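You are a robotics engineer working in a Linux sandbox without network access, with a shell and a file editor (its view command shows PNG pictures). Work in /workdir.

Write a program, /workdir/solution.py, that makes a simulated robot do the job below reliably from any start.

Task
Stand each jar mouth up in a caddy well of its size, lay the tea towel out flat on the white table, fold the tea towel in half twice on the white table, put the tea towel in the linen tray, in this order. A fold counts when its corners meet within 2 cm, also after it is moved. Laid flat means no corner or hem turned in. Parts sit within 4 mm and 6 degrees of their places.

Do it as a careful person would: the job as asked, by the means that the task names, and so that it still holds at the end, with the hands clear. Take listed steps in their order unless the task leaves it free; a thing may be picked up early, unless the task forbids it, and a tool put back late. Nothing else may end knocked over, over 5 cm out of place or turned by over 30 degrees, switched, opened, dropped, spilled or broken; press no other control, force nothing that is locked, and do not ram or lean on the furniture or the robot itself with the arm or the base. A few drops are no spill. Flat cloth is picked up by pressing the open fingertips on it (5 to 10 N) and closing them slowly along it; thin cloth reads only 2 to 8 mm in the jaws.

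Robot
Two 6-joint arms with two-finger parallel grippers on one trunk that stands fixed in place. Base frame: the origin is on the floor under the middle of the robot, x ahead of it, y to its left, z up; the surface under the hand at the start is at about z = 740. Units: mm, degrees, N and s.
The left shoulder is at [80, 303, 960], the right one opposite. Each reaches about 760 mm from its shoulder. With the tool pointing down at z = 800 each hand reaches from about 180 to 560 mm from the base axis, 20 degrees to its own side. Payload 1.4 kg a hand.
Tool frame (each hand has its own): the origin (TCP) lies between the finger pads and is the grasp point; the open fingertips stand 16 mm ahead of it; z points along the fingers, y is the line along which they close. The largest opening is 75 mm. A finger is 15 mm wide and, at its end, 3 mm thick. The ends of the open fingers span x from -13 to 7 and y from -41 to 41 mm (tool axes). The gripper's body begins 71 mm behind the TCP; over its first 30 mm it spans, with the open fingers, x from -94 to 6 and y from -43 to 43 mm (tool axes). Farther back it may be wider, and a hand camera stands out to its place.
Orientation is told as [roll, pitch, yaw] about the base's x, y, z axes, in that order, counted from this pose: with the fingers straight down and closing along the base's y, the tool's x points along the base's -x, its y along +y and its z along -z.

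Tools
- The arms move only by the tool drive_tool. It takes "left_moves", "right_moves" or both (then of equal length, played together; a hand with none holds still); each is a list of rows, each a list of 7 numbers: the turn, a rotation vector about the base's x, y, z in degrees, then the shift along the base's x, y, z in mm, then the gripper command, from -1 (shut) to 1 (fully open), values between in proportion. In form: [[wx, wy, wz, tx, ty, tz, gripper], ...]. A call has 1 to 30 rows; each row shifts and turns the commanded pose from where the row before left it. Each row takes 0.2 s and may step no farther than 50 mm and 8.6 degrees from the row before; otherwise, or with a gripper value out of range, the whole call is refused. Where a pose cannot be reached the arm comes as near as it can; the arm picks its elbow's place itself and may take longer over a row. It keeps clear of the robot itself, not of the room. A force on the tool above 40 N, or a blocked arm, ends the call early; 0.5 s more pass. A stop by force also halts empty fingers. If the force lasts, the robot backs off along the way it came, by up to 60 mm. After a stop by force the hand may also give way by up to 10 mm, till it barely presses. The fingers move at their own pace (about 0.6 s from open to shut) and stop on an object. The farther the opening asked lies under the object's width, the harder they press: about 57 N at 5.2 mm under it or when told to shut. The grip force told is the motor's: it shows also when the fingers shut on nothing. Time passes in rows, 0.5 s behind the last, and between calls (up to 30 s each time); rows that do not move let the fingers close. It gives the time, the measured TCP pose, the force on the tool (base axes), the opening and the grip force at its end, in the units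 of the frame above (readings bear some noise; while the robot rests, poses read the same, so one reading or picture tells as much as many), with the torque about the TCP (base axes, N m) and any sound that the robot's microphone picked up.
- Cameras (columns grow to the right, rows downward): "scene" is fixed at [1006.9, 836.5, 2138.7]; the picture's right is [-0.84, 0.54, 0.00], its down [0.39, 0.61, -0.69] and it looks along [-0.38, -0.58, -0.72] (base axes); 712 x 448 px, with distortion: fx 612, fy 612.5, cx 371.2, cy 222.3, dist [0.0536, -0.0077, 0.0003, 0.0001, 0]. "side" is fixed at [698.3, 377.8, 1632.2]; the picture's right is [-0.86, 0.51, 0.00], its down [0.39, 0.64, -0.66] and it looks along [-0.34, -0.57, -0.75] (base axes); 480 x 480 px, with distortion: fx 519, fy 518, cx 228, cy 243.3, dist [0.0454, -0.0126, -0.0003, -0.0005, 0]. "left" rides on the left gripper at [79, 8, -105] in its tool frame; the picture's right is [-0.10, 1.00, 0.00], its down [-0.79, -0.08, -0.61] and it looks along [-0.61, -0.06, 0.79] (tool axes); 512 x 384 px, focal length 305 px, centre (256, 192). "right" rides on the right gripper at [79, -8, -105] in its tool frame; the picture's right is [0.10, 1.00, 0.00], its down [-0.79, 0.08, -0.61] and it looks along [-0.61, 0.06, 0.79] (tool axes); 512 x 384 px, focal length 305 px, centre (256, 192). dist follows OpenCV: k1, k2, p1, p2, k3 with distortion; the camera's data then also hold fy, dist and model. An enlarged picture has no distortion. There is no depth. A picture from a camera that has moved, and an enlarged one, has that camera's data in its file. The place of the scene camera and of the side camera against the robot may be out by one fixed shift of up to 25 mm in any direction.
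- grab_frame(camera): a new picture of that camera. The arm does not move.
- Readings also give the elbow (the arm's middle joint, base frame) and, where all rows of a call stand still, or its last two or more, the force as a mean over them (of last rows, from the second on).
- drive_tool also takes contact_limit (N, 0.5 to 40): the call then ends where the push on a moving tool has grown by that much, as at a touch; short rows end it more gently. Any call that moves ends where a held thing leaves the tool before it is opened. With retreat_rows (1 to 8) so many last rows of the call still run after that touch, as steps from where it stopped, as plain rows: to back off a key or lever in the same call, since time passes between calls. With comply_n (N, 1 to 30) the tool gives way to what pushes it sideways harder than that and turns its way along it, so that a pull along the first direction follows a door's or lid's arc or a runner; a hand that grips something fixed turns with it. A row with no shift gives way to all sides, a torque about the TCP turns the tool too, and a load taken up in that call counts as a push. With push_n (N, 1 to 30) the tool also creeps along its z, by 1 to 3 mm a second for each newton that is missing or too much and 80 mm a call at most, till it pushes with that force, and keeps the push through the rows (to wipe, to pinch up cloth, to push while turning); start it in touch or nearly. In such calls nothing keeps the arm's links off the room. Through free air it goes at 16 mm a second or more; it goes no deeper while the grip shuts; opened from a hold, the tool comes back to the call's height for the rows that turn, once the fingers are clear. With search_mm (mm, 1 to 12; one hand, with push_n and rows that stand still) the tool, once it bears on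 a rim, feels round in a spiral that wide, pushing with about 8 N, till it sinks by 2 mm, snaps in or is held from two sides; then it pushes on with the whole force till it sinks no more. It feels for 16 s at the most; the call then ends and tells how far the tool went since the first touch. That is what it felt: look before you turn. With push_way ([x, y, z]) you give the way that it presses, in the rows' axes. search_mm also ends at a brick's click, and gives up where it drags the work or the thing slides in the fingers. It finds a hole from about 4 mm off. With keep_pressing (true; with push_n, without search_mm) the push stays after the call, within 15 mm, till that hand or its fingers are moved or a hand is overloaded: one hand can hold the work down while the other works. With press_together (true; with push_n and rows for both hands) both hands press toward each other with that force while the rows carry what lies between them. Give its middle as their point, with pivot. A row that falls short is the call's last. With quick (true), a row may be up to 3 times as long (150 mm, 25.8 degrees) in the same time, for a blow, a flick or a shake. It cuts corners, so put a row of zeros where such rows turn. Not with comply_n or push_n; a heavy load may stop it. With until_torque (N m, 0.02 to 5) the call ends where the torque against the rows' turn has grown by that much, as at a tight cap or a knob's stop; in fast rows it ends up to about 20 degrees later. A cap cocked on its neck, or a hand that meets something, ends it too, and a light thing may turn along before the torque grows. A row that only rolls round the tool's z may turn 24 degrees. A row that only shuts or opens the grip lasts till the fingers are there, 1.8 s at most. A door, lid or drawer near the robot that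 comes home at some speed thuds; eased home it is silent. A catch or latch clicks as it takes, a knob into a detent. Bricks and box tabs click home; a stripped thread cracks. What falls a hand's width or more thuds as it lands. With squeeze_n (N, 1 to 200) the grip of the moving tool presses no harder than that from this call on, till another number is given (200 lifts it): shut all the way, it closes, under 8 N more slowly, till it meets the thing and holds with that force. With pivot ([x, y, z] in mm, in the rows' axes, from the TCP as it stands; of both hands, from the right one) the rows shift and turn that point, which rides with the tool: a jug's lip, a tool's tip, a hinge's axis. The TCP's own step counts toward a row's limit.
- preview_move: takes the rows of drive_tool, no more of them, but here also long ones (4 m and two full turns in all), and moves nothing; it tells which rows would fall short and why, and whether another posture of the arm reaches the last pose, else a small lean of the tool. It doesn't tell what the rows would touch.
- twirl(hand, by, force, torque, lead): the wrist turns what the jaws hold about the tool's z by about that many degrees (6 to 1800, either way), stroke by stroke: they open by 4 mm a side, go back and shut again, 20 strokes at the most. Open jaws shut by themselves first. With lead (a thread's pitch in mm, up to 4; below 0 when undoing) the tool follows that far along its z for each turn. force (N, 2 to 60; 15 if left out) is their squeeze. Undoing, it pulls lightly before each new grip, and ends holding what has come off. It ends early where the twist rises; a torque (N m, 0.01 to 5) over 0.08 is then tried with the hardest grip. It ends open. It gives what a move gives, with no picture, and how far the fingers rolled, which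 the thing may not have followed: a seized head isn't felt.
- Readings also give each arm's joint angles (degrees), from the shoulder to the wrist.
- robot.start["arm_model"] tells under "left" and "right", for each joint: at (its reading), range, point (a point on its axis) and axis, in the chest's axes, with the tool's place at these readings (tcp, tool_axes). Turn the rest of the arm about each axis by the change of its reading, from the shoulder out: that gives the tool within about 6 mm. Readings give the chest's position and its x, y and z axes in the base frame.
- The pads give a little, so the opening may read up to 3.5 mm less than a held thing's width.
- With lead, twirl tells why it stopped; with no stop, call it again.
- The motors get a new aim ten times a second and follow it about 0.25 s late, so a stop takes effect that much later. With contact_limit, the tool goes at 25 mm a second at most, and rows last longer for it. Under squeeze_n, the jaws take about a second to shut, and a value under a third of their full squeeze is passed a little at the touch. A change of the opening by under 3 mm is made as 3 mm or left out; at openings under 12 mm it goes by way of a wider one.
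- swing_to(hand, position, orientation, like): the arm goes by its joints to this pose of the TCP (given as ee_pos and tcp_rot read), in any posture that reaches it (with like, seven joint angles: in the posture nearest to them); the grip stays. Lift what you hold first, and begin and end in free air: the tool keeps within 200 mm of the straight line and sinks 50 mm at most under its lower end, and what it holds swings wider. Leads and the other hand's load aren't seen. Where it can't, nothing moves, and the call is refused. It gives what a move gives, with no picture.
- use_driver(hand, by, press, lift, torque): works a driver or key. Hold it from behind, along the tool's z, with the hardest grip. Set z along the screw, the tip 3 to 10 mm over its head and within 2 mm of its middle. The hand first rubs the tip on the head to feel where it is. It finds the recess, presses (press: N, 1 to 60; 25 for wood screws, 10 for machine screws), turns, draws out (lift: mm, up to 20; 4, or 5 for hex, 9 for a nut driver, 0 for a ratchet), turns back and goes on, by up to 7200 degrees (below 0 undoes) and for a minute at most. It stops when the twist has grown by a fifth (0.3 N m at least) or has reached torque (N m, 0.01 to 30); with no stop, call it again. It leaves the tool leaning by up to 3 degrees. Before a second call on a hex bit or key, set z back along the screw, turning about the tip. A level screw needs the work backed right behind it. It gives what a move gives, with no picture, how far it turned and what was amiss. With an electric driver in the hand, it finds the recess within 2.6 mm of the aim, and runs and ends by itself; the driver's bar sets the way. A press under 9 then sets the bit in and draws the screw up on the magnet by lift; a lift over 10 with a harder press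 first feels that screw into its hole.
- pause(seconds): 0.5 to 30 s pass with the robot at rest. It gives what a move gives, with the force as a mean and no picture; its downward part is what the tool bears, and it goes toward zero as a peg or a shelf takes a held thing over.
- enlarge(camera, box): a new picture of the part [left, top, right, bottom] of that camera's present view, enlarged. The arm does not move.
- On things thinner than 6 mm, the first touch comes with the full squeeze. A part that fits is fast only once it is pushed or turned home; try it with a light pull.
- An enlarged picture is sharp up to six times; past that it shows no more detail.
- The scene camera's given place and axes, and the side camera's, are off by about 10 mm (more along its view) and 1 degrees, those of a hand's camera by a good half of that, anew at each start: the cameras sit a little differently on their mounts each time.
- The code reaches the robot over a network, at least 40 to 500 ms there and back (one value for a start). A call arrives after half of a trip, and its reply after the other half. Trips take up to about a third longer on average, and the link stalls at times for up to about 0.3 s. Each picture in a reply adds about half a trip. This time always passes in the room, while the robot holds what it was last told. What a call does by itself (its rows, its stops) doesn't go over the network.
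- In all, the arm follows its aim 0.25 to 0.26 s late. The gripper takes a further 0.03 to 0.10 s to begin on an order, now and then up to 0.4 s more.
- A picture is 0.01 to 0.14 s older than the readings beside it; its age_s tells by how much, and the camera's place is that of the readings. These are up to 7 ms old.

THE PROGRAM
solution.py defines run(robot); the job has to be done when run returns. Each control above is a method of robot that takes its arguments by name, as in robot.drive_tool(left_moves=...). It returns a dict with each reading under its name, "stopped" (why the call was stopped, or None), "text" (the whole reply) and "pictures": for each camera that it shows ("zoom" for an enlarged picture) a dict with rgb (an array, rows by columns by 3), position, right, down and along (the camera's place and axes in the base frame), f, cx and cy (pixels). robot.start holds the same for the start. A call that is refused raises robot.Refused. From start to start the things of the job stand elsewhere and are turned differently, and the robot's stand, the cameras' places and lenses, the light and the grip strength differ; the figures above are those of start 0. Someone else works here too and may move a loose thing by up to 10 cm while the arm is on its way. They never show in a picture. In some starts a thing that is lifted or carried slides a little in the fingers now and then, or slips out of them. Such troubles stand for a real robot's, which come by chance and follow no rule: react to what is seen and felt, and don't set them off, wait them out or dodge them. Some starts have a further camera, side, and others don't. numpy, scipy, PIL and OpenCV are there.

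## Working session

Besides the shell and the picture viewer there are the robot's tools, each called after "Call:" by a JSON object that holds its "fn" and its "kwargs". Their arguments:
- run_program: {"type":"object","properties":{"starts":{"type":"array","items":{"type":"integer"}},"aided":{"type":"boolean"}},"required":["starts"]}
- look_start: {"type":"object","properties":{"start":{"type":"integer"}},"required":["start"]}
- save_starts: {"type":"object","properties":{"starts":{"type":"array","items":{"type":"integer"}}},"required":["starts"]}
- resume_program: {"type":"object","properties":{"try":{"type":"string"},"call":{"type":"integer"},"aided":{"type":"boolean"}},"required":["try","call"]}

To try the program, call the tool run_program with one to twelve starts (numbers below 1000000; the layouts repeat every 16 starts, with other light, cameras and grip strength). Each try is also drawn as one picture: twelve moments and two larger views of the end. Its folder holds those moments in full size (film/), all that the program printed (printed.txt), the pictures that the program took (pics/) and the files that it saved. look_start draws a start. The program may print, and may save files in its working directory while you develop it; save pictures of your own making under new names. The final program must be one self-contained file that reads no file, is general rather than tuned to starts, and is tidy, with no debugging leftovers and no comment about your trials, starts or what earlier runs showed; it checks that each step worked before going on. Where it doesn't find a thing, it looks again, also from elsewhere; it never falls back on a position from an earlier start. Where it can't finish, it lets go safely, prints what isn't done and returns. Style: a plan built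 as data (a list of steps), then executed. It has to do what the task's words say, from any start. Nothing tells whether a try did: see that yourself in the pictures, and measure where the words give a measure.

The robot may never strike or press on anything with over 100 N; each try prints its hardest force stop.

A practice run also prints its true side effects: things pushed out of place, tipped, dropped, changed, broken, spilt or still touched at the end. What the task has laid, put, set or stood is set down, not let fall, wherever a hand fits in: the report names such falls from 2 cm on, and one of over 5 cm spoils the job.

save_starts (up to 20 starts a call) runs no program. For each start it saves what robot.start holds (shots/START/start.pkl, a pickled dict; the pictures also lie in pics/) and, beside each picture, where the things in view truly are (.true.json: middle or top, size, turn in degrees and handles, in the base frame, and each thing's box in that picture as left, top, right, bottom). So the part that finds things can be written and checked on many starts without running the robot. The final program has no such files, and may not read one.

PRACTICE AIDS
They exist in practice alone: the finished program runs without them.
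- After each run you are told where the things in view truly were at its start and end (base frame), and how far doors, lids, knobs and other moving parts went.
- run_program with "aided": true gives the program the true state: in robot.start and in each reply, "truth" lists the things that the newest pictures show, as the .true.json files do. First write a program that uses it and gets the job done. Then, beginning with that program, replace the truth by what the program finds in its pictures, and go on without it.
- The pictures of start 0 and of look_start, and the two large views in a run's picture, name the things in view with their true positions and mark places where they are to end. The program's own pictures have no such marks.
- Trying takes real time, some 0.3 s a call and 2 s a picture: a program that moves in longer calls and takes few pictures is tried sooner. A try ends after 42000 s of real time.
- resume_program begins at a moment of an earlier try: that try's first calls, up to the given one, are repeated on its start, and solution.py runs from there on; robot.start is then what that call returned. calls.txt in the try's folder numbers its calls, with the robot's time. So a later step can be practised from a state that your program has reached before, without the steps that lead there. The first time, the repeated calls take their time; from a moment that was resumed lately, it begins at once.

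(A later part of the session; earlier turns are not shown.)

View /workdir/view/a.png

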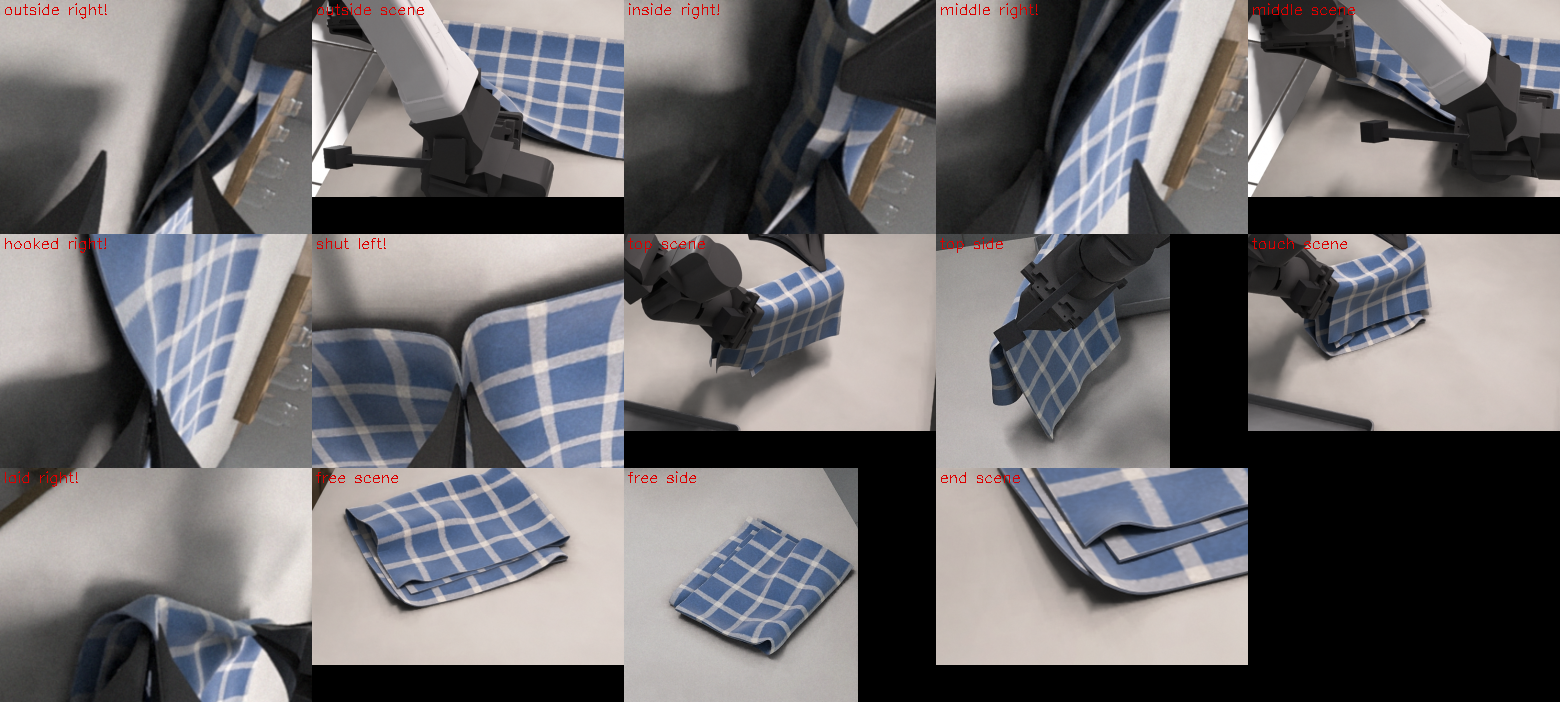

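```bash
cd /workdir; ls runs/067_start1 runs/067_start1/pics | head -60; cat dev/kit4.py; cat dev/kit3.py | head -80
```

```text
runs/067_start1:
calls.txt
film
film.png
film1.png
log.pk
out.txt
pics
printed.txt
solution.py
t008.png

runs/067_start1/pics:
429_zoom.json
429_zoom.png
433_left.json
433_left.png
435_right.json
435_right.png
436_zoom.json
436_zoom.png
437_side.json
437_side.png
454_right.json
454_right.png
455_zoom.json
455_zoom.png
457_right.json
457_right.png
460_right.json
460_right.png
461_zoom.json
461_zoom.png
467_right.json
467_right.png
477_left.json
477_left.png
480_zoom.json
480_zoom.png
481_zoom.json
481_zoom.png
483_zoom.json
483_zoom.png
486_right.json
486_right.png
494_zoom.json
494_zoom.png
495_zoom.json
495_zoom.png
496_zoom.json
496_zoom.png
WIDE_PINCH = Pinch(opening=72, lead=0, strictness=12, within=2.5, drop=6, drag=140, force=8, bulk=2)
NUDGE = Pinch(opening=44, lead=0, strictness=12, within=2, drop=0, force=2)
class Doubling(Haul):
    loop,anchor=36,10*DEG
    def gather(self, arms):
        rig,kind=self.rig,self.kind
        with suppress(Slip):
            rig.send({arm:np.tile(arm.aim,(4,1)) for arm in arms},np.linspace(kind.opening,self.loop,4))
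        tell(self.station,'arch',hands(self.station))
        aims={}
        for pull in self.pulls:
            arm,tool=pull.arm,pull.arm.pose[1]
            if arm not in arms: continue
            lead=-at_height(tool[:,1],0.)*np.sign(tool[:,1]@heading(pull.outward[0]))
            turned=tilted(self.anchor*lead)@tool
            steps=[arm.reach_tip(arm.tip+lead*(self.loop-o)/2+(o/2*np.sin(self.anchor)+1.5)*UP,turned)-arm.joints for o in (self.loop,self.loop,4)]
            aims[arm]=arm.aim+np.array(steps)
        with suppress(Slip): rig.send({a:q[:2] for a,q in aims.items()},[self.loop]*2)
        tell(self.station,'canted',hands(self.station))
        for _ in range(3):
            with suppress(Slip):
                rig.send({a:q[[2,2]] for a,q in aims.items()},[0,0]); break
        tell(self.station,'shut',hands(self.station))
        with suppress(Slip):
            rig.follow({arm: [arm.shift_tip(arm.joints, 10 * UP)] for arm in arms}, rest=2)
def second_folds(station, corners, pale, closed_side, roll=0, leading=None):
    options=[]; sides=side_lengths(corners)
    for side in np.argsort(sides)[:2]:
        first, second, third, fourth = np.roll(corners,-side,0)
        ends = np.array([first+fourth, second+third])/2
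        along = unit(ends[1]-ends[0]); across=left_of(along); inwards=np.array([along,-along])
        if leading is not None and across@leading>0: continue
        is_open=inwards@closed_side>0
        grips = ends + 18*inwards + roll*across
        hem=ends[is_open.argmax()]; inward=inwards[is_open.argmax()]
        marks=[Patch(at_height(hem-4*CHECK*across,CLOTH_Z+2),np.array([across,inward]),pale,(4*CHECK,26 if o else 160)) for o in is_open]
        for option in lays(station, grips, [across]*2, along, (sides[side], sides[side-1]/2-12), WIDE_PINCH, norm(grips[1]-grips[0])+22):
            for pull,mark in zip(option[1],marks): pull.marks=(mark,)
            options.append(option)
    return options
def best_of(C,st,options,enough=3):
    found=[]
    for cost,pulls,kind,*rest in sorted(options,key=lambda o:o[0]):
        h=C(st,pulls,kind,*rest)
        if h.cost<1e3: found.append((cost+h.cost,h))
        if len(found)==enough: break
    h=min(found,key=lambda o:o[0])[1]; say(show_haul(h)); return h
def true_box(st,tw):
    c=corners(st); q=tw.corners.copy()
    for k in range(4):
        d=norm(c-q[k])
        if d.min()<25: q[k]=c[d<25].mean(0); q[k,1]=c[d<25][:,1].min()
    return q
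def loc(st,way,label):
    c=tell(st,label); say('    local',local(c,way)); return c
def second_fold(st,h,tw):
    around=surroundings(np.array([p.track[k] for p in h.pulls for k in (0,-1)]),110); way=unit(at_height(sum(p.sweep for p in h.pulls),0.))
    h.approach(tw); h.pinch()
    top=(TOP+1)*SUBSTEPS; h.advance(2*SUBSTEPS,top); h.stretch(top,top+SUBSTEPS); loc(st,way,'taut')
    h.advance(top+SUBSTEPS,-2*SUBSTEPS-1); st.rig.settle({a:p[-2*SUBSTEPS-1] for a,p in h.paths.items()},within=6,tries=1); say(hands(st)); loc(st,way,'laid'); film(st,around,['left!','right!'],'laid')
    h.release(); c=loc(st,way,'free'); film(st,around,['left!','right!','scene'],'free'); return c,way
def nudge(st,pins,way,stroke,opening=44):
    """pins: arm -> where the holding finger stands; the other finger stands `opening` along way"""
    k=replace(NUDGE,opening=opening); pulls=[Pull(a,np.array([p+opening/2*way]*2),np.full(2,bearing(-way)),10*UP) for a,p in pins.items()]
    h=Haul(st,pulls,k); say('nudge',show_haul(h))
    for a,path in h.paths.items(): a.opening=opening; st.travel(a,path[0],rest=2)
    arms=list(h.paths); h.press(arms,k.force); say(hands(st)); film(st,None,[a.name+'!' for a in arms],'pin')
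    aims={a:a.aim+np.outer([0,.5,1,1],a.shift_tip(a.joints,-stroke/2*way)-a.joints) for a in arms}
    with suppress(Slip): st.rig.send(aims,opening-stroke*np.array([0,.5,1,1]))
    say(hands(st)); film(st,None,[a.name+'!' for a in arms],'nudged')
    st.rig.follow({a:a.shift_tip(np.tile(a.joints,(3,1)),np.outer([15,40,HOVER],UP)) for a in arms},speed=.4)
    return loc(st,way,'nudged')
def true_sight(st,top=(1,2)):
    def sight(h,arm,mark,reach=15):
        v=st.look(st.cameras[arm.name]); m,s=mark.locate(v,reach); c=towel_truth(st,SPY); k=np.argsort(norm(c-mark.corner))[:2]; t=at_height([c[i] for i in k if i in top][0]-mark.corner,0.)
        say('sight',arm.name,round(float(m),2),s[:2].round(1),'true',t[:2].round(1)); return t*(mark.spot[1]<50)
    Haul.sight=sight
def hem_overs(station,corners,pale,closed_side,kind,s,gain,comb,insets=(16,24),end=None):
    options=[]
    for side in np.argsort(side_lengths(corners))[:2]:
        q=np.roll(corners,-side,axis=0)
        near,far=q[[[0,1],[3,2]]][:,np.argsort(q[:2]@closed_side)]
        way=unit((far-near).sum(axis=0)); inward=left_of(way)*np.sign(left_of(way)@closed_side)
        if end is not None and way@end<0: continue
        ins=np.outer([insets[0],-insets[1]],inward); drag=kind.opening/2-kind.lead; far=far-drag*way
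        tracks=[arc_track(a+(s-drag)*way,b-(s+gain)*way,kind.drop) for a,b in zip(near+ins,far+ins)]
        pass
        mark=Patch(at_height(near[0],CLOTH_Z+2),np.array([way,inward]),pale)
        marks=[(mark,Patch(at_height(far[0],CLOTH_Z+2),np.array([-way,inward]),pale,(16,26))),(replace(mark,spot=(26,TOWEL_LENGTH/2-65)),)]
        for arms in itertools.permutations(station.arms):
            pulls=[Pull(arm,t,np.full(len(t),bearing(-way)),comb[0]*way+comb[1]*UP,m) for arm,t,m in zip(arms,tracks,marks)]
            options.append((working_cost(station.room,arms,[t[[0,-1]] for t in tracks]).sum()+np.exp(5*inward@unit(arms[0].base-arms[1].base)),pulls,kind,True))
    return options
def hem_over(st,h,tw,pictures=True):
    way=unit(at_height(h.pulls[0].sweep,0.)); around=surroundings(np.array([p.track[k] for p in h.pulls for k in (4,-1)]),80); cams=[p.arm.name+'!' for p in h.pulls]
    h.approach(tw); h.pinch(); film(st,around,cams,'shut')
    h.carry(); say(hands(st)); h.release(); say(hands(st)); c=loc(st,way,'free'); return c,way
def soft_gather(h,arms):
    rig,kind,aims,st=h.rig,h.kind,{},h.station
    for pull in h.pulls:
        arm,(_,tool)=pull.arm,pull.arm.pose
        line=at_height(tool[:,1],0.0)*(tool[:,1]@heading(pull.outward[0]))
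        inward=arm.shift_tip(arm.joints,-kind.lead*line)-arm.joints
        aims[arm]=arm.aim+np.outer(np.linspace(0.3,1,4),inward)
    for first in (0,3,3):
        with suppress(Slip):
            rig.send({arm:aims[arm][first:] for arm in arms},np.linspace(kind.opening,20,4)[first:]); break
    tell(st,'arch',hands(st))
    with suppress(Slip): rig.follow({arm:[arm.shift_tip(arm.joints,0.5*UP)] for arm in arms},rest=1)
    say('eased',hands(st))
    for k in range(3):
        with suppress(Slip):
            rig.set_jaws(dict.fromkeys(arms,0.),squeeze_n=6); tell(st,'soft',hands(st)); break
    rig.wait(1); tell(st,'waited',hands(st))
    with suppress(Slip): rig.follow({arm:[arm.shift_tip(arm.joints,6*UP)] for arm in arms},rest=2)
    tell(st,'lifted',hands(st))
    with suppress(Slip): rig.set_jaws(dict.fromkeys(arms,0.),squeeze_n=200)
    tell(st,'firm',hands(st))
def zoom(st,arm,label,box=(150,90,360,250),cols=5):
    v=st.rig.call('enlarge',camera=arm.name,box=list(box))['pictures']['zoom']['rgb']; x=(255*(cv2.resize(v,(312,234),interpolation=cv2.INTER_AREA)/255.)**.7).astype(np.uint8)[...,::-1].copy()
    cv2.putText(x,label,(3,14),0,.5,(0,0,220),1); FILM.append(x); film(st,None,[],cols=cols)
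    if 0: pass
def filmout(name='film1.png',cols=5):
    r=FILM+[0*FILM[0]]*(-len(FILM)%cols); cv2.imwrite(name,np.vstack([np.hstack(r[i:i+cols]) for i in range(0,len(r),cols)]))
def variant():
    n=int(open('/tmp/variant').read()); open('/tmp/variant','w').write(str(n+1)); say('VARIANT',n); return n
def inward_of(pull):
    y=pull.arm.pose[1][:,1]; return -y*np.sign(y@heading(pull.outward[0]))
def tilt_release(h,opening=40):
    rig=h.rig; shift={p.arm:-inward_of(p)*(opening-p.arm.width)/2 for p in h.pulls}
    aims={a:a.aim+np.outer([.4,.8,1,1],a.shift_tip(a.joints,s)-a.joints) for a,s in shift.items()}
    with suppress(Slip): rig.send(aims,np.array([.4,.8,1,1])*opening)
    say('opened',hands(h.station),state(h.station)[0]); film(h.station,None,[p.arm.name+'!' for p in h.pulls],'open')
    rig.follow({a:a.shift_tip(p[-2*SUBSTEPS:],shift[a]) for a,p in h.paths.items()},speed=.3)
def light_gather(force):
    old=Haul.gather
    def gather(h,arms):
        h.rig.set_jaws({a:a.opening for a in arms},squeeze_n=force) if 0 else None
        send=Rig.send
        Rig.send=lambda rig,aims,openings=None,**o:send(rig,aims,openings,**({'squeeze_n':force} if openings is not None and openings[-1]==0 else {}))
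        old(h,arms); Rig.send=send
    Haul.gather=gather
def stop_gather(h,arms,lift=4,loose=18):
    rig,kind,aims,st=h.rig,h.kind,{},h.station
    say('pressed',hands(st))
    for pull in h.pulls:
        arm=pull.arm; line=-at_height(inward_of(pull),0.)
        aims[arm]=arm.aim+np.outer(np.linspace(0.3,1,5),arm.shift_tip(arm.joints,-kind.lead*(1-loose/kind.opening)*line)-arm.joints)
    for first in (0,4,4):
        with suppress(Slip):
            rig.send({arm:aims[arm][first:] for arm in arms},np.linspace(kind.opening,loose,5)[first:]); break
    tell(st,'arch',hands(st))
    goals={arm:arm.shift_tip(arm.joints,lift*UP) for arm in arms}
    with suppress(Slip): rig.follow({a:[q] for a,q in goals.items()},rest=2); rig.settle(goals,within=2,tries=2)
    tell(st,'eased',hands(st))
    for k in range(3):
        with suppress(Slip):
            rig.set_jaws(dict.fromkeys(arms,0.)); break
    tell(st,'shut',hands(st))
    with suppress(Slip): rig.follow({arm:[arm.shift_tip(arm.joints,6*UP)] for arm in arms},rest=2)
def rear_release(h,opening=50):
    rig=h.rig; shift={p.arm:at_height(inward_of(p),0.)*(opening-p.arm.width)/2 for p in h.pulls}
    aims={a:a.aim+np.outer([.35,.6,.85,1,1],a.shift_tip(a.joints,s)-a.joints) for a,s in shift.items()}
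    with suppress(Slip): rig.send(aims,np.array([.1,.4,.7,.9,1])*opening)
    say('opened',hands(h.station),state(h.station)[0]); film(h.station,None,[p.arm.name+'!' for p in h.pulls],'open')
    rig.follow({a:a.shift_tip(p[-2*SUBSTEPS:],shift[a]) for a,p in h.paths.items()},speed=.3)
def local(c,way): return ((c-c.mean(0))@np.array([way,left_of(way),UP]).T).round().astype(int).tolist()
def gaps(c):
    d=norm(c[:,None]-c); return [int(round(d[i,j])) for i,j in ((0,1),(3,2),(0,3),(1,2),(0,2),(1,3))]
def state(st):
    c=towel_truth(st,SPY); return (c-[0,0,740]).round().astype(int).tolist(),gaps(c),[(a.width,round(a.grip_force)) for a in st.arms]
def watch_work(st,filming=True):
    """logging around the real code"""
    def seen(tw,*a,**k):
        tw.tag='t%03d'%SPY.n; c=towel_truth(st,SPY) if SPY.truth else None; draw_towel(st,tw,tw.tag+'.png',c); st.last_towel=tw
        return tw.tag,'area %.2f seen %.2f rag %.0f'%(tw.area/TOWEL_AREA,tw.share_seen,tw.raggedness),'sides',side_lengths(tw.corners).round(),'err',SPY.truth and norm(tw.corners[:,None,:2]-c[:,:2]).min(0).round()
    trace('see_towel',seen)
    trace('best_haul',lambda h,st_,o,*a:(show_haul(h),[k for k,v in globals().items() if v is h.kind],round(min(x[0] for x in o),1)) if h else ...)
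    old=Haul.sight
    def sight(h,arm,mark,reach=15):
        v=st.look(st.cameras[arm.name]); m,s=mark.locate(v,reach); c=towel_truth(st,SPY); k=norm(c-mark.corner).argmin()
        say('sight',arm.name,round(float(m),2),s[:2].round(1),'true',(c[np.argsort(norm(c-mark.corner))[:2]]-mark.corner)[:,:2].round().tolist()); return s*(m>.6)
    Haul.sight=sight
    def shot(h,label,fixed=()):
        if filming and h.kind is not RESTING_TOUCH: film(st,surroundings(at_height(np.mean([p.track[-1] for p in h.pulls],0),TABLE_Z),130),[p.arm.name+'!' for p in h.pulls[:1]]+list(fixed),label)
    trace('pinch',lambda r,h:(shot(h,'shut'),[(p.arm.tip-p.arm.tip_at(h.paths[p.arm][SUBSTEPS])).round() for p in h.pulls],state(st))[1:],Haul)
    for C in (Haul,Turnover): trace('carry',lambda r,h:(shot(h,'laid'),[(p.arm.tip-p.arm.tip_at(h.paths[p.arm][-2*SUBSTEPS-1])).round() for p in h.pulls],state(st))[1:],C)
    def done(r,h,t):
        shot(h,'free',['scene']); way=unit(at_height(h.pulls[0].sweep,0.)+1e-6); return state(st),local(towel_truth(st,SPY),way) if h.kind in (DOUBLE_HEM_PINCH,TOWING_PINCH) else ''
    for C in (Haul,Slide): trace('run',done,C)
    trace('send',lambda r,*a,**k:r or ...,Rig)
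def lenient():
    FLAT.least=(285,365); FLAT.raggedness=20; HALVED.least,HALVED.most,HALVED.raggedness=(170,285),(215,335),25
    QUARTERED.least,QUARTERED.most,QUARTERED.raggedness=(110,140),(200,240),40
def hands(st): return [(a.name[0],(a.tip-[0,0,740]).round(1),round(float(abs(a.pose[1][2,1])/DEG),1),round(float(np.arcsin(a.pose[1][2,0])/DEG)),a.force.round(),SPY.last[a.name+'_torque'],a.width,a.grip_force) for a in st.arms]
def take_over(robot,path):
    st=restore(robot,path)
    for a in st.arms: a.take(robot.start); a.opening=a.width; st.rig.resync(a)
    return st
def stepwise(st):
    old=Rig.send
    def send(rig,aims,openings=None,**o):
        if openings is None or len(openings)!=5: return old(rig,aims,openings,**o)
        say('pressed',hands(st))
        for k in range(5):
            f=old(rig,{a:q[k:k+1] for a,q in aims.items()},openings[k:k+1]); say('  row',k,hands(st),state(st)[0],(f or '')[:80])
            if f: return f
    Rig.send=send
```

```bash
cd /workdir; cat src/70_towel_see.py src/72_towel_haul.py
```

```text
# -------------------------------------------------------------------------------- seeing the towel

TOWEL_LENGTH, TOWEL_WIDTH, CLOTH_Z = 388.0, 310.0, TABLE_Z + 2
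TOWEL_AREA = TOWEL_LENGTH * TOWEL_WIDTH
OUTLINE_STEP = 4.0
CHECK, STRIPE = 39.3, 8.6


def blue_cells(grid, view, shown):
    """Those of the cells shown that are clearly bluer than the white table, with the stripes between them."""
    shade = np.log(grid.map(view, blur(view.rgb, 0.8), CLOTH_Z) + 12)
    tint = shade[..., 2] - shade[..., 0]
    tint -= np.clip(np.percentile(np.append(tint[shown], 0), 25), -0.25, 0.08)
    level = np.clip(0.45 * np.median(np.append(tint[shown & (tint > 0.2)], 1)), 0.14, 0.22)
    blue = cv2.morphologyEx(np.uint8(shown & (tint > level)), cv2.MORPH_OPEN, disc(1))
    return cv2.morphologyEx(blue, cv2.MORPH_CLOSE, disc(7))


def shaded_cells(grid, eye, box, top):
    """The cells of the table that a box covers or hides from an eye."""
    corners = at_height(box.corners, top)
    shadow = eye + (corners - eye) * (eye[2] - TABLE_Z) / max(eye[2] - top, 20)
    hull = cv2.convexHull(grid.to_cells(np.vstack([corners, shadow])).astype(np.int32))
    return cv2.fillConvexPoly(np.zeros(grid.points.shape[:2], np.uint8), hull, 1) > 0


def thread_directions(colours):
    """The direction of the towel's check in each cell, as a complex number of four times its angle."""
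    down, right = np.gradient(blur(np.log(colours[..., 0] + 20), 1.0))
    slope = right + 1j * down
    return slope ** 4 / (abs(slope) ** 3 + 1e-9)


def cloth_and_bare(room, grid, view):
    """The cells in which a view shows the towel, and those in which it shows that the towel is not."""
    shown = grid.shown(view, CLOTH_Z) & ~shaded_cells(grid, view.position, room.caddy, SAFE_HEIGHT)
    blue = blue_cells(grid, view, shown & (room.table.outside(grid.points) < -5))
    return blue, cv2.erode(np.uint8(shown), disc(3)) & (1 - blue)


def side_lengths(corners):
    return norm(np.roll(corners, -1, axis=0) - corners)


def evenly_spaced(ring):
    ring = np.vstack([ring, ring[0]])
    way = np.concatenate([[0], np.cumsum(norm(np.diff(ring, axis=0)))])
    return resample(ring, way, np.arange(0, way[-1] + 1e-6, OUTLINE_STEP))


def with_pale_border(outline, views):
    """The outline of the blue, widened as far as the stripes that cross it go on."""
    def smooth(values, length):
        return gaussian_filter1d(values, length / OUTLINE_STEP, axis=0, mode="wrap")

    outline, offsets = smooth(outline, 3), np.arange(-5.0, 14)
    normals = left_of(unit(np.roll(outline, 3, axis=0) - np.roll(outline, -3, axis=0)))
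    points = at_height(outline[:, None] + offsets[:, None] * normals[:, None], CLOTH_Z)
    echo = np.zeros(points.shape[:2])
    for view in views:
        red = sample(np.where(view.unhidden(), np.log(view.rgb[..., 0] + np.float32(20)), np.nan), view.project(points))
        stripes = red - smooth(red, 10)
        echo += np.where(np.isfinite(stripes).all(axis=1, keepdims=True), stripes * stripes[:, :1], 0)
    echo = smooth(echo, 14)
    border = np.minimum.accumulate(echo > 0.3 * echo[:, :1], axis=1).sum(axis=1) + offsets[0] - 1
    return evenly_spaced(outline + median_filter(np.maximum(border, 0), 21, mode="wrap")[:, None] * normals)


@dataclass
class Hem:
    """A straight stretch of the outline; `flaw` tells by how much it is unlike a whole side of the towel."""
    start: np.ndarray
    end: np.ndarray
    alignment: float
    flaw: float


@dataclass
class Patch:
    """The part of the uppermost cloth round a spot, which counts from a corner along its two hems.

    The check ends in a pale stripe at those hems that face the way `pale`, and in blue at the others.
    """
    corner: np.ndarray
    hems: np.ndarray
    pale: np.ndarray
    spot: tuple = (26, 26)

    def locate(self, view, reach=15):
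        """How well a view shows the check near there (1 at best), and by how much it lies off."""
        steps = np.arange(-48.0 - reach, 49 + reach)
        own = np.stack(np.meshgrid(steps, steps), axis=-1) + self.spot
        is_stripe = -own * np.sign(self.hems @ self.pale) % CHECK < STRIPE
        check = blur(np.where(is_stripe, 0.3, 1).prod(axis=-1) * (own > 0).all(axis=-1), 1.2)
        inner = np.s_[reach:-reach, reach:-reach]
        pixels = view.project(self.corner + own[inner] @ self.hems)
        shown = np.float32(sample(view.unhidden(), pixels, 0) > 0.9)
        if (shown * check[inner]).sum() < 500:
            return 0.0, np.zeros(3)
        shade = np.log(sample(blur(view.rgb, 0.6), pixels, 0) + 12)
        match = np.nan_to_num(cv2.matchTemplate(check, shade[..., 2] - shade[..., 0], cv2.TM_CCOEFF_NORMED, mask=shown), posinf=0)
        return match.max(), (reach - np.array(np.unravel_index(match.argmax(), match.shape))[::-1]) @ self.hems


class Towel:
    """The towel's outline on the table, anticlockwise: where some view shows it and none shows bare table."""

    def __init__(self, room, views):
        self.room, self.views, self.grid = room, views, Grid(room.table.middle, 560, 2)
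        grid = self.grid
        cloth, bare = np.max([cloth_and_bare(room, grid, view) for view in views], axis=0)
        blue = cv2.morphologyEx(cv2.morphologyEx(cloth & (1 - bare), cv2.MORPH_OPEN, disc(1)), cv2.MORPH_CLOSE, disc(7))
        contours, _ = cv2.findContours(blue, cv2.RETR_EXTERNAL, cv2.CHAIN_APPROX_NONE)
        contour = max(contours, key=cv2.contourArea, default=np.zeros((1, 1, 2), np.int32))[::-1, 0]
        self.share_seen = cv2.dilate(bare, disc(5))[contour[:, 1], contour[:, 0]].mean()
        self.outline = with_pale_border(evenly_spaced(at_height(grid.to_room(contour), TABLE_Z)), views)
        self.area = cv2.contourArea(np.float32(self.outline[:, :2]))
        self.mask = cv2.fillPoly(0 * blue, [np.rint(grid.to_cells(self.outline)).astype(np.int32)], 1)
        self.points = at_height(grid.points[self.mask > 0], TABLE_Z)
        self.middle, self.footprint = self.points.mean(axis=0), grid.points[::7, ::7][self.mask[::7, ::7] > 0]

    def depth(self, points):
        """How far points lie inside the outline."""
        inside = cv2.distanceTransform(self.mask, cv2.DIST_L2, 5)
        return self.grid.cell * sample(inside, self.grid.to_cells(points), 0)

    def has_moved(self, view):
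        """Whether a view shows bare table where the towel was, or, if that lay flat, cloth beside it."""
        cloth, bare = cloth_and_bare(self.room, self.grid, view)
        beside = 1 - cv2.dilate(self.mask, disc(14 if self.raggedness < 15 else 60))
        return (bare & cv2.erode(self.mask, disc(11)) | cloth & beside & cv2.dilate(self.mask, disc(40))).sum() > 200

    @property
    def sides(self):
        """The lengths of the sides, in two pairs of a short and a long one."""
        return np.sort(side_lengths(self.corners).reshape(2, 2))

    @property
    def raggedness(self):
        """How far the outline strays from the four-sided figure that fits it."""
        sides = np.linspace(self.corners, np.roll(self.corners, -1, axis=0), 80).reshape(-1, 1, 3)
        distances = norm(sides - self.outline)
        return max(distances.min(axis=0).max(), distances.min(axis=1).max())

    def corner_patches(self, pale, z=CLOTH_Z):
        sides = np.roll(self.corners, -1, axis=0) - self.corners
        ways = unit(sides - np.roll(sides, 2, axis=0))
        return [Patch(at_height(corner, z), np.array([ways[i], -ways[i - 1]]), pale) for i, corner in enumerate(self.corners)]

    def pale_way(self):
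        """The way from the flat towel's middle to the corner at which its two pale hems meet."""
        return max(unit(self.corners - self.middle), key=lambda pale: sum(
            patch.locate(view)[0] for patch in self.corner_patches(pale) for view in self.views))

    def tips(self):
        """The points of the outline that stand out most, the farthest first."""
        tips = []
        for point in self.outline[np.argsort(-norm(self.outline - self.middle))]:
            if all(norm(point - tip) > 110 for tip in tips):
                tips.append(point)
        return tips

    def hems(self):
        """The straight stretches of the outline, with how well each runs along the check."""
        count, spans = len(self.outline), np.arange(int(1.4 * TOWEL_LENGTH / OUTLINE_STEP))
        ahead = self.outline[(np.arange(count)[:, None] + spans) % count] - self.outline[:, None]
        bulge = np.tril(abs(left_of(unit(ahead)) @ np.swapaxes(ahead, 1, 2))).max(axis=2)
        merit = (norm(ahead) - 3 * bulge) * (bulge < 3 + 0.04 * norm(ahead))
        threads, hems = self.grid.merge(self.views, CLOTH_Z, thread_directions)[self.mask > 0], []
        while merit.max() > 110:
            first, span = np.unravel_index(merit.argmax(), merit.shape)
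            start, along, length = self.outline[first], unit(ahead[first, span]), norm(ahead[first, span])
            offset = (np.arange(count)[:, None] - first) % count
            merit[(offset < span - 3) | (offset + spans > count + 3)] = 0
            x, y = (self.points - start) @ along, (self.points - start) @ left_of(along)
            band = threads[(x > 0) & (x < length) & (y > bulge[first, span] + 5) & (y < 70)]
            alignment = (band.sum() * np.exp(-4j * bearing(along))).real / (abs(band).sum() + 1e-9)
            overhang = np.ptp(np.append(x[y < 60], [0, length])) - length
            shortfall = min(abs(length + 8 - side) for side in (TOWEL_WIDTH, TOWEL_LENGTH))
            hems.append(Hem(start, start + length * along, alignment, overhang + shortfall))
        return hems

    @cached_property
    def corners(self):
        """The corners, anticlockwise, of the four-sided figure that fits the outline."""
        corners = at_height(cv2.boxPoints(cv2.minAreaRect(np.float32(self.outline[:, :2]))), TABLE_Z)
        for _ in range(3):
            normals = left_of(unit(np.roll(corners, -1, axis=0) - corners))
            nearest = abs(self.outline @ normals.T - (corners * normals).sum(axis=1)).argmin(axis=1)
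            if np.bincount(nearest, minlength=4).min() < 5:
                break
            lines = np.array([cv2.fitLine(np.float32(self.outline[nearest == side, :2]), cv2.DIST_HUBER, 0, 0.01, 0.01)
                              for side in range(4)])[..., 0]
            lines = np.cross(at_height(lines[:, 2:], 1.0), at_height(lines, 0.0))
            crossings = np.cross(np.roll(lines, 1, axis=0), lines)
            if abs(crossings[:, 2]).min() < 0.7:
                break
            corners = at_height(crossings / crossings[:, 2:], TABLE_Z)
        return corners


def see_towel(station, near=None):
    """Looks for the towel around some points, and all over the table if it is not wholly there."""
    room, views = station.room, []
    for attempt in range(4):
        points = table_points(room.table, 45)
        if near is not None:
            points = points[norm(points[:, None, :2] - near[:, :2]).min(axis=1) < 70]
        views += station.overlook(station.arms, points)
        if attempt == 1:
            station.park(showing=points)
        if attempt < 2:
            views += station.watch(surroundings(points, 40))
        towel = Towel(room, views)
        near = towel.footprint if towel.area > 0.1 * TOWEL_AREA else None
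        if near is not None and towel.share_seen > 0.98 - 0.15 * attempt:
            room.towel = near
            return towel
    raise Trouble("the tea towel is not in sight")


# ------------------------------------------------------------------------------- hauling the towel

HOVER, NEAR, LOOSE_HOLD = 70.0, 20.0, 20.0
HAND_ANGLES = [np.array([0, 180]) * DEG, np.arange(-75, 76, 15) * DEG,
               np.arange(-70, 91, 10) * DEG, np.arange(-60, 61, 15) * DEG]
SUBSTEPS, TOP = 6, 4


@dataclass
class Pinch:
    """How the fingers take up cloth and put it down.

    They come down this far open, with their middle `lead` outward of the point at which they meet,
    press with `force`, the outer finger lower by the angle `cant`, and stay open by `bulk` at least
    when they have caught enough.
    `strictness` tells how much the direction in which they close matters, `within` how much the
    place does. They draw the cloth over the table by `drag` and let go at the height `drop`.
    """
    opening: float
    lead: float
    strictness: float
    within: float
    drop: float
    drag: float = 70.0
    force: float = 4.0
    bulk: float = 1.4
    cant: float = 0.0


# A light pinch with both fingers on the cloth takes the top layer alone.
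CORNER_PINCH = Pinch(opening=50, lead=25, strictness=3, within=6, drop=28)
TIP_PINCH = Pinch(opening=54, lead=27, strictness=0.5, within=10, drop=28)
PEELING_PINCH = Pinch(opening=42, lead=0, strictness=3, within=4, drop=25)
MIDDLE_PINCH = Pinch(opening=42, lead=0, strictness=6, within=2.5, drop=13, drag=120, force=7)
DOUBLE_HEM_PINCH = Pinch(opening=64, lead=32, strictness=12, within=2.5, drop=15, force=6, bulk=2, cant=4.5 * DEG)
RESTING_TOUCH = Pinch(opening=14, lead=0, strictness=0.1, within=15, drop=0, force=2)
TOWING_PINCH = Pinch(opening=54, lead=27, strictness=6, within=4, drop=16, force=8, bulk=3)


@dataclass
class Pull:
    """What one hand does with the towel.

    The fingers meet at the first point of the track, let go at its last point and then move on by
    `sweep`. `outward` is the heading of the line of the fingers that is wanted at each point.
    `marks` are the patches of cloth by which the hand's camera checks the first and the last point.
    """
    arm: Arm
    track: np.ndarray
    outward: np.ndarray
    sweep: np.ndarray
    marks: tuple = ()


def canted_attitude(yaw, lean, cant):
    return turn_about(2, yaw) @ turn_about(0, cant) @ attitude(0, lean)


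def cheapest_sequence(costs, axes, weight):
    """The cheapest way through one grid of costs after the other; steps cost their square.

    It never moves along the first axis. Returns the cost and the values of the axes on the way.
    """
    totals = [costs[0]]
    for cost in costs[1:]:
        total = totals[-1]
        for index, axis in enumerate(axes[1:], 1):
            steps = weight * (axis[:, None] - axis) ** 2
            total = np.moveaxis((np.moveaxis(total, index, -1)[..., None] + steps).min(axis=-2), -1, index)
        totals.append(total + cost)
    grid = np.stack(np.meshgrid(*axes, indexing="ij"), axis=-1).reshape(-1, len(axes))
    way = [grid[totals[-1].argmin()]]
    for total in totals[-2::-1]:
        steps = np.where(grid[:, 0] == way[0][0], weight * norm(grid - way[0]) ** 2, np.inf)
        way.insert(0, grid[(total.ravel() + steps).argmin()])
    return totals[-1].min(), np.array(way)


class Haul:
    """One or two hands pinch the towel, take it along their tracks and let go of it."""

    def __init__(self, station, pulls, kind, stretching=False):
        self.kind = kind
        self.station, self.rig, self.room, self.stretching = station, station.rig, station.room, stretching
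        self.pulls, self.paths, costs = pulls, {}, {}
        for pull in pulls * len(pulls):
            costs[pull.arm], self.paths[pull.arm] = self.steer(pull)
            self.cost = sum(costs.values())
            if self.cost > 1e3 or len(self.paths) == len(pulls) and self.mutual_gap > 20:
                return
        self.cost += 1e3 * (self.mutual_gap < 8)

    @property
    def mutual_gap(self):
        if len(self.paths) < 2:
            return np.inf
        (arm, path), (other, other_path) = self.paths.items()
        return gap_between(arm, path, other, other_path, (self.kind.opening,) * 2).min()

    def steer(self, pull):
        """The cost and the joint path of the best attitudes of a hand along its track."""
        arm, other, kind = pull.arm, self.rig.other(pull.arm), self.kind
        spot, beyond = pull.track[0] + kind.lead * heading(pull.outward[0]), pull.track[-1] + pull.sweep
        tips = np.vstack([spot + HOVER * UP, spot, pull.track[1:], beyond, beyond + HOVER * UP])
        yaws = np.pad(pull.outward, (1, 2), mode="edge") + np.pi / 2
        flip, twist, lean, cant = np.meshgrid(*HAND_ANGLES, indexing="ij")
        costs = []
        for index, (tip, yaw) in enumerate(zip(tips, yaws)):
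            joints = arm.reach_tip(tip, canted_attitude(yaw + flip + twist, lean, cant + kind.cant * np.cos(flip)))
            margin = 6 + 2 * arm.slack(joints) / DEG
            usable = (margin > 6) & ((index != 1) | (cant == 0))
            for opening in np.linspace(kind.opening, 0, 4 if index == 1 else 1):
                margin[usable] = np.minimum(margin[usable], self.room.clearance(arm, joints[usable], opening) - 4)
            usable &= margin > 0
            if not usable.any():
                return np.inf, None
            if other in self.paths:
                gaps = gap_between(arm, joints[usable], other, self.paths[other][index * SUBSTEPS], (self.kind.opening,) * 2)
                margin[usable] = np.minimum(margin[usable], np.maximum(gaps - 14, (gaps - 14) / 6))
            at_rest = index in (1, len(tips) - 3)
            posture = (kind.strictness * twist ** 2 + cant ** 2 + 0.3 * lean ** 2) * (3 if at_rest else 0.3)
            if kind.cant > 0.5:
                posture += 8 * (lean ** 2 + cant ** 2) * (2 if at_rest else 0.5) + 50 * (np.cos(flip) * getattr(pull, "flip", 0) < 0)
            costs.append(np.where(usable, 3 * np.exp(-np.maximum(margin, -20) / 7) + posture, 1e4))
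        cost, angles = cheapest_sequence(costs, HAND_ANGLES, 2.0)
        angles[:, 3] += kind.cant * np.cos(angles[:, 0])
        angles[:, 0] += yaws
        stations = np.arange(len(tips)) * SUBSTEPS
        tips, angles = (resample(values, stations, np.arange(stations[-1] + 1)) for values in (tips, angles))
        path = arm.reach_tip(tips, canted_attitude(angles[:, :2].sum(axis=1), angles[:, 2], angles[:, 3]))
        is_sound = (arm.slack(path).min() > -2.5 * DEG and abs(np.diff(path, axis=0)).max() < 20 * DEG
                    and self.room.clearance(arm, path, kind.opening).min() > 2)
        return cost + 1e3 * (not is_sound), path

    def shifted(self, arm, index, shift):
        """An arm's posture at a point or part of its path, with the hand shifted."""
        return arm.shift_tip(self.paths[arm][index], shift)

    @property
    def turn(self):
        """The angle by which the haul turns the towel."""
        if len(self.pulls) == 1:
            return self.pulls[0].outward[-1] - self.pulls[0].outward[0]
        line = bearing(self.pulls[0].track - self.pulls[1].track)
        return line[-1] - line[0]

    def sight(self, arm, mark, reach=15):
        """How far a patch of cloth lies from its expected place, as far as a hand's camera can tell."""
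        match, shift = mark.locate(self.station.look(self.station.cameras[arm.name]), reach)
        return shift * (match > 0.6)

    def approach(self, towel):
        station = self.station
        station.park(*[arm for arm in station.arms if arm not in self.paths] or [self.pulls[1].arm])
        for arm, path in self.paths.items():
            arm.opening = self.kind.opening
            station.travel(arm, path[0], rest=2)
        if any(map(towel.has_moved, station.watch(surroundings(towel.outline, 60)))):
            raise Trouble("the tea towel has been moved")
        for pull in self.pulls:
            if pull.marks:
                self.paths[pull.arm] = self.shifted(pull.arm, slice(None), self.sight(pull.arm, pull.marks[0]))

    def press(self, arms, force):
        """Presses open fingertips on their spots; those that come down beside them try again."""
        shifts = {arm: np.zeros(3) for arm in arms}
        for attempt in range(4):
            self.rig.follow({arm: straight(arm, arm.joints, self.shifted(arm, SUBSTEPS, shift + NEAR * UP))
                             for arm, shift in shifts.items()}, speed=0.4, rest=0)
            self.rig.follow({arm: [self.shifted(arm, SUBSTEPS, shift - 3 * UP)] for arm, shift in shifts.items()},
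                            speed=0.15, press=force, rest=2)
            misses = {arm: at_height(arm.tip - arm.tip_at(self.paths[arm][SUBSTEPS]), 0.0) for arm in shifts}
            shifts = {arm: shifts[arm] - 0.8 * miss for arm, miss in misses.items() if norm(miss) > self.kind.within + attempt}
            if not shifts:
                return

    def gather(self, arms):
        """Closes pressed fingers slowly along the cloth, keeping up the push, and lifts them a little."""
        rig, kind, aims = self.rig, self.kind, {}
        for pull in self.pulls:
            arm, (_, tool) = pull.arm, pull.arm.pose
            line = at_height(tool[:, 1], 0.0) * (tool[:, 1] @ heading(pull.outward[0]))
            canted = arm.reach_tip(arm.tip, tilted(0.6 * kind.cant * line) @ tool)
            inward = arm.shift_tip(canted, -kind.lead * line) - arm.joints
            aims[arm] = arm.aim + np.outer(np.linspace(0.3, 1, 5), inward)
        with suppress(Slip):
            rig.send({arm: aims[arm] for arm in arms}, np.linspace(kind.opening, LOOSE_HOLD, 5))
        for opening in (LOOSE_HOLD, 0.0):
            for _ in range(3):
                with suppress(Slip):
                    rig.send({arm: aims[arm][[-1, -1]] for arm in arms}, [opening] * 2)
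                    break
        with suppress(Slip):
            rig.follow({arm: [arm.shift_tip(arm.joints, 10 * UP)] for arm in arms}, rest=2)

    def pinch(self):
        """Takes up the cloth, trying again and harder where the fingers catch too little."""
        rig, arms, kind = self.rig, list(self.paths), self.kind
        for attempt in range(4):
            self.press(arms, kind.force + 1.5 * attempt)
            self.gather(arms)
            arms = [arm for arm in arms if arm.width < kind.bulk]
            if not arms:
                return
            rig.follow({arm: [self.shifted(arm, SUBSTEPS, NEAR * UP)] for arm in arms}, speed=0.3)
            rig.set_jaws(dict.fromkeys(arms, kind.opening))
        raise Trouble("the fingers do not catch the towel")

    def advance(self, first, last, speed=0.6):
        """Follows a part of the paths; cloth that slips from one hand in the air is still laid down by the other."""
        parts = {arm: path[first:last + 1] for arm, path in self.paths.items()}
        try:
            self.rig.follow(parts, speed, rest=2)
        except Slip:
            reached = first + sum(norm(part - arm.joints) for arm, part in parts.items()).argmin()
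            if reached < 2.5 * SUBSTEPS:
                raise
            self.advance(reached, last, speed)

    def span(self, index):
        return norm(np.subtract(*(arm.tip_at(path[index]) for arm, path in self.paths.items())))

    def stretch(self, first, last):
        """Parts the hands along their paths till the cloth holds them back, and keeps them that far apart."""
        one, two = self.paths
        steps = int(np.clip(np.ceil((self.span(last) - self.span(first)) / 35), 1, last - first))
        for index in np.linspace(first, last, steps + 1)[1:].round().astype(int):
            self.advance(index, index, speed=0.3)
            if self.span(index) - norm(one.tip - two.tip) > 22:
                break
        inward = unit(two.tip - one.tip) * max(self.span(last) - norm(one.tip - two.tip), 0) / 2
        for arm, shift in ((one, inward), (two, -inward)):
            self.paths[arm][last:] = self.shifted(arm, slice(last, None), shift)

    def carry(self):
        first, top, last = 2 * SUBSTEPS, (TOP + 1) * SUBSTEPS, -2 * SUBSTEPS - 1
        if self.stretching:
            self.advance(first, top)
            first = top + SUBSTEPS
            self.stretch(top, first)
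        self.advance(first, last)
        self.rig.settle({arm: path[last] for arm, path in self.paths.items()}, within=6, tries=1)

    def release(self, opening=None):
        self.rig.set_jaws(dict.fromkeys(self.paths, opening or self.kind.opening))
        self.rig.follow({arm: path[-2 * SUBSTEPS:] for arm, path in self.paths.items()}, speed=0.35)

    def run(self, towel):
        self.approach(towel)
        self.pinch()
        self.carry()
        self.release()


class Turnover(Haul):
    """Lays one end of the towel on the other. The first hand has the open corner and sets the place."""

    def press(self, arms, force):
        super().press(arms, force)
        arm = self.pulls[0].arm
        if arm in arms:
            self.miss = at_height(arm.tip - arm.tip_at(self.paths[arm][SUBSTEPS]), 0.0)

    def carry(self):
        pull, way = self.pulls[0], -heading(self.pulls[0].outward[0])
        top, look, last = (TOP + 1) * SUBSTEPS, (TOP + 3) * SUBSTEPS, -2 * SUBSTEPS - 1
        self.advance(2 * SUBSTEPS, top, speed=0.4)
        self.stretch(top, top + SUBSTEPS)
        self.advance(top + SUBSTEPS, look, speed=0.4)
        goal = pull.track[-1] + self.sight(pull.arm, pull.marks[1], 26) + self.miss - 2 * way * (self.miss @ way)
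        shift = at_height(goal - pull.arm.tip_at(self.paths[pull.arm][last]), 0.0)
        for arm, path in self.paths.items():
            path[look:] = self.shifted(arm, slice(look, None), shift)
        self.advance(look, last, speed=0.3)
        self.rig.settle({pull.arm: self.paths[pull.arm][last]}, within=2.5, tries=2)

    def release(self):
        """The fingers open only a little, so that they comb the gathered hem forward as they leave."""
        super().release(opening=24.0)


class Slide(Haul):
    """Fingertips that rest on the towel move all its layers over the table together."""

    def run(self, towel):
        self.approach(towel)
        self.press(list(self.paths), self.kind.force)
        self.rig.follow({arm: path[SUBSTEPS:-2 * SUBSTEPS] for arm, path in self.paths.items()},
                        speed=0.4, press=self.kind.force, rest=2, sliding=True)
        self.rig.follow({arm: arm.shift_tip(np.tile(arm.joints, (3, 1)), np.outer([15, 40, HOVER], UP)) for arm in self.paths}, speed=0.4)


def best_haul(station, options, enough=3):
    """The best of the first few options that the arms can carry out; each is a cost and what makes a haul."""
    found = []
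    for cost, pulls, kind, *rest in sorted(options, key=lambda option: option[0]):
        haul = (Slide if kind is RESTING_TOUCH else Turnover if kind is DOUBLE_HEM_PINCH else Haul)(station, pulls, kind, *rest)
        if haul.cost < 1e3:
            found.append((cost + haul.cost, haul))
        if len(found) == enough:
            break
    return min(found, key=lambda option: option[0], default=(0, None))[1]
```

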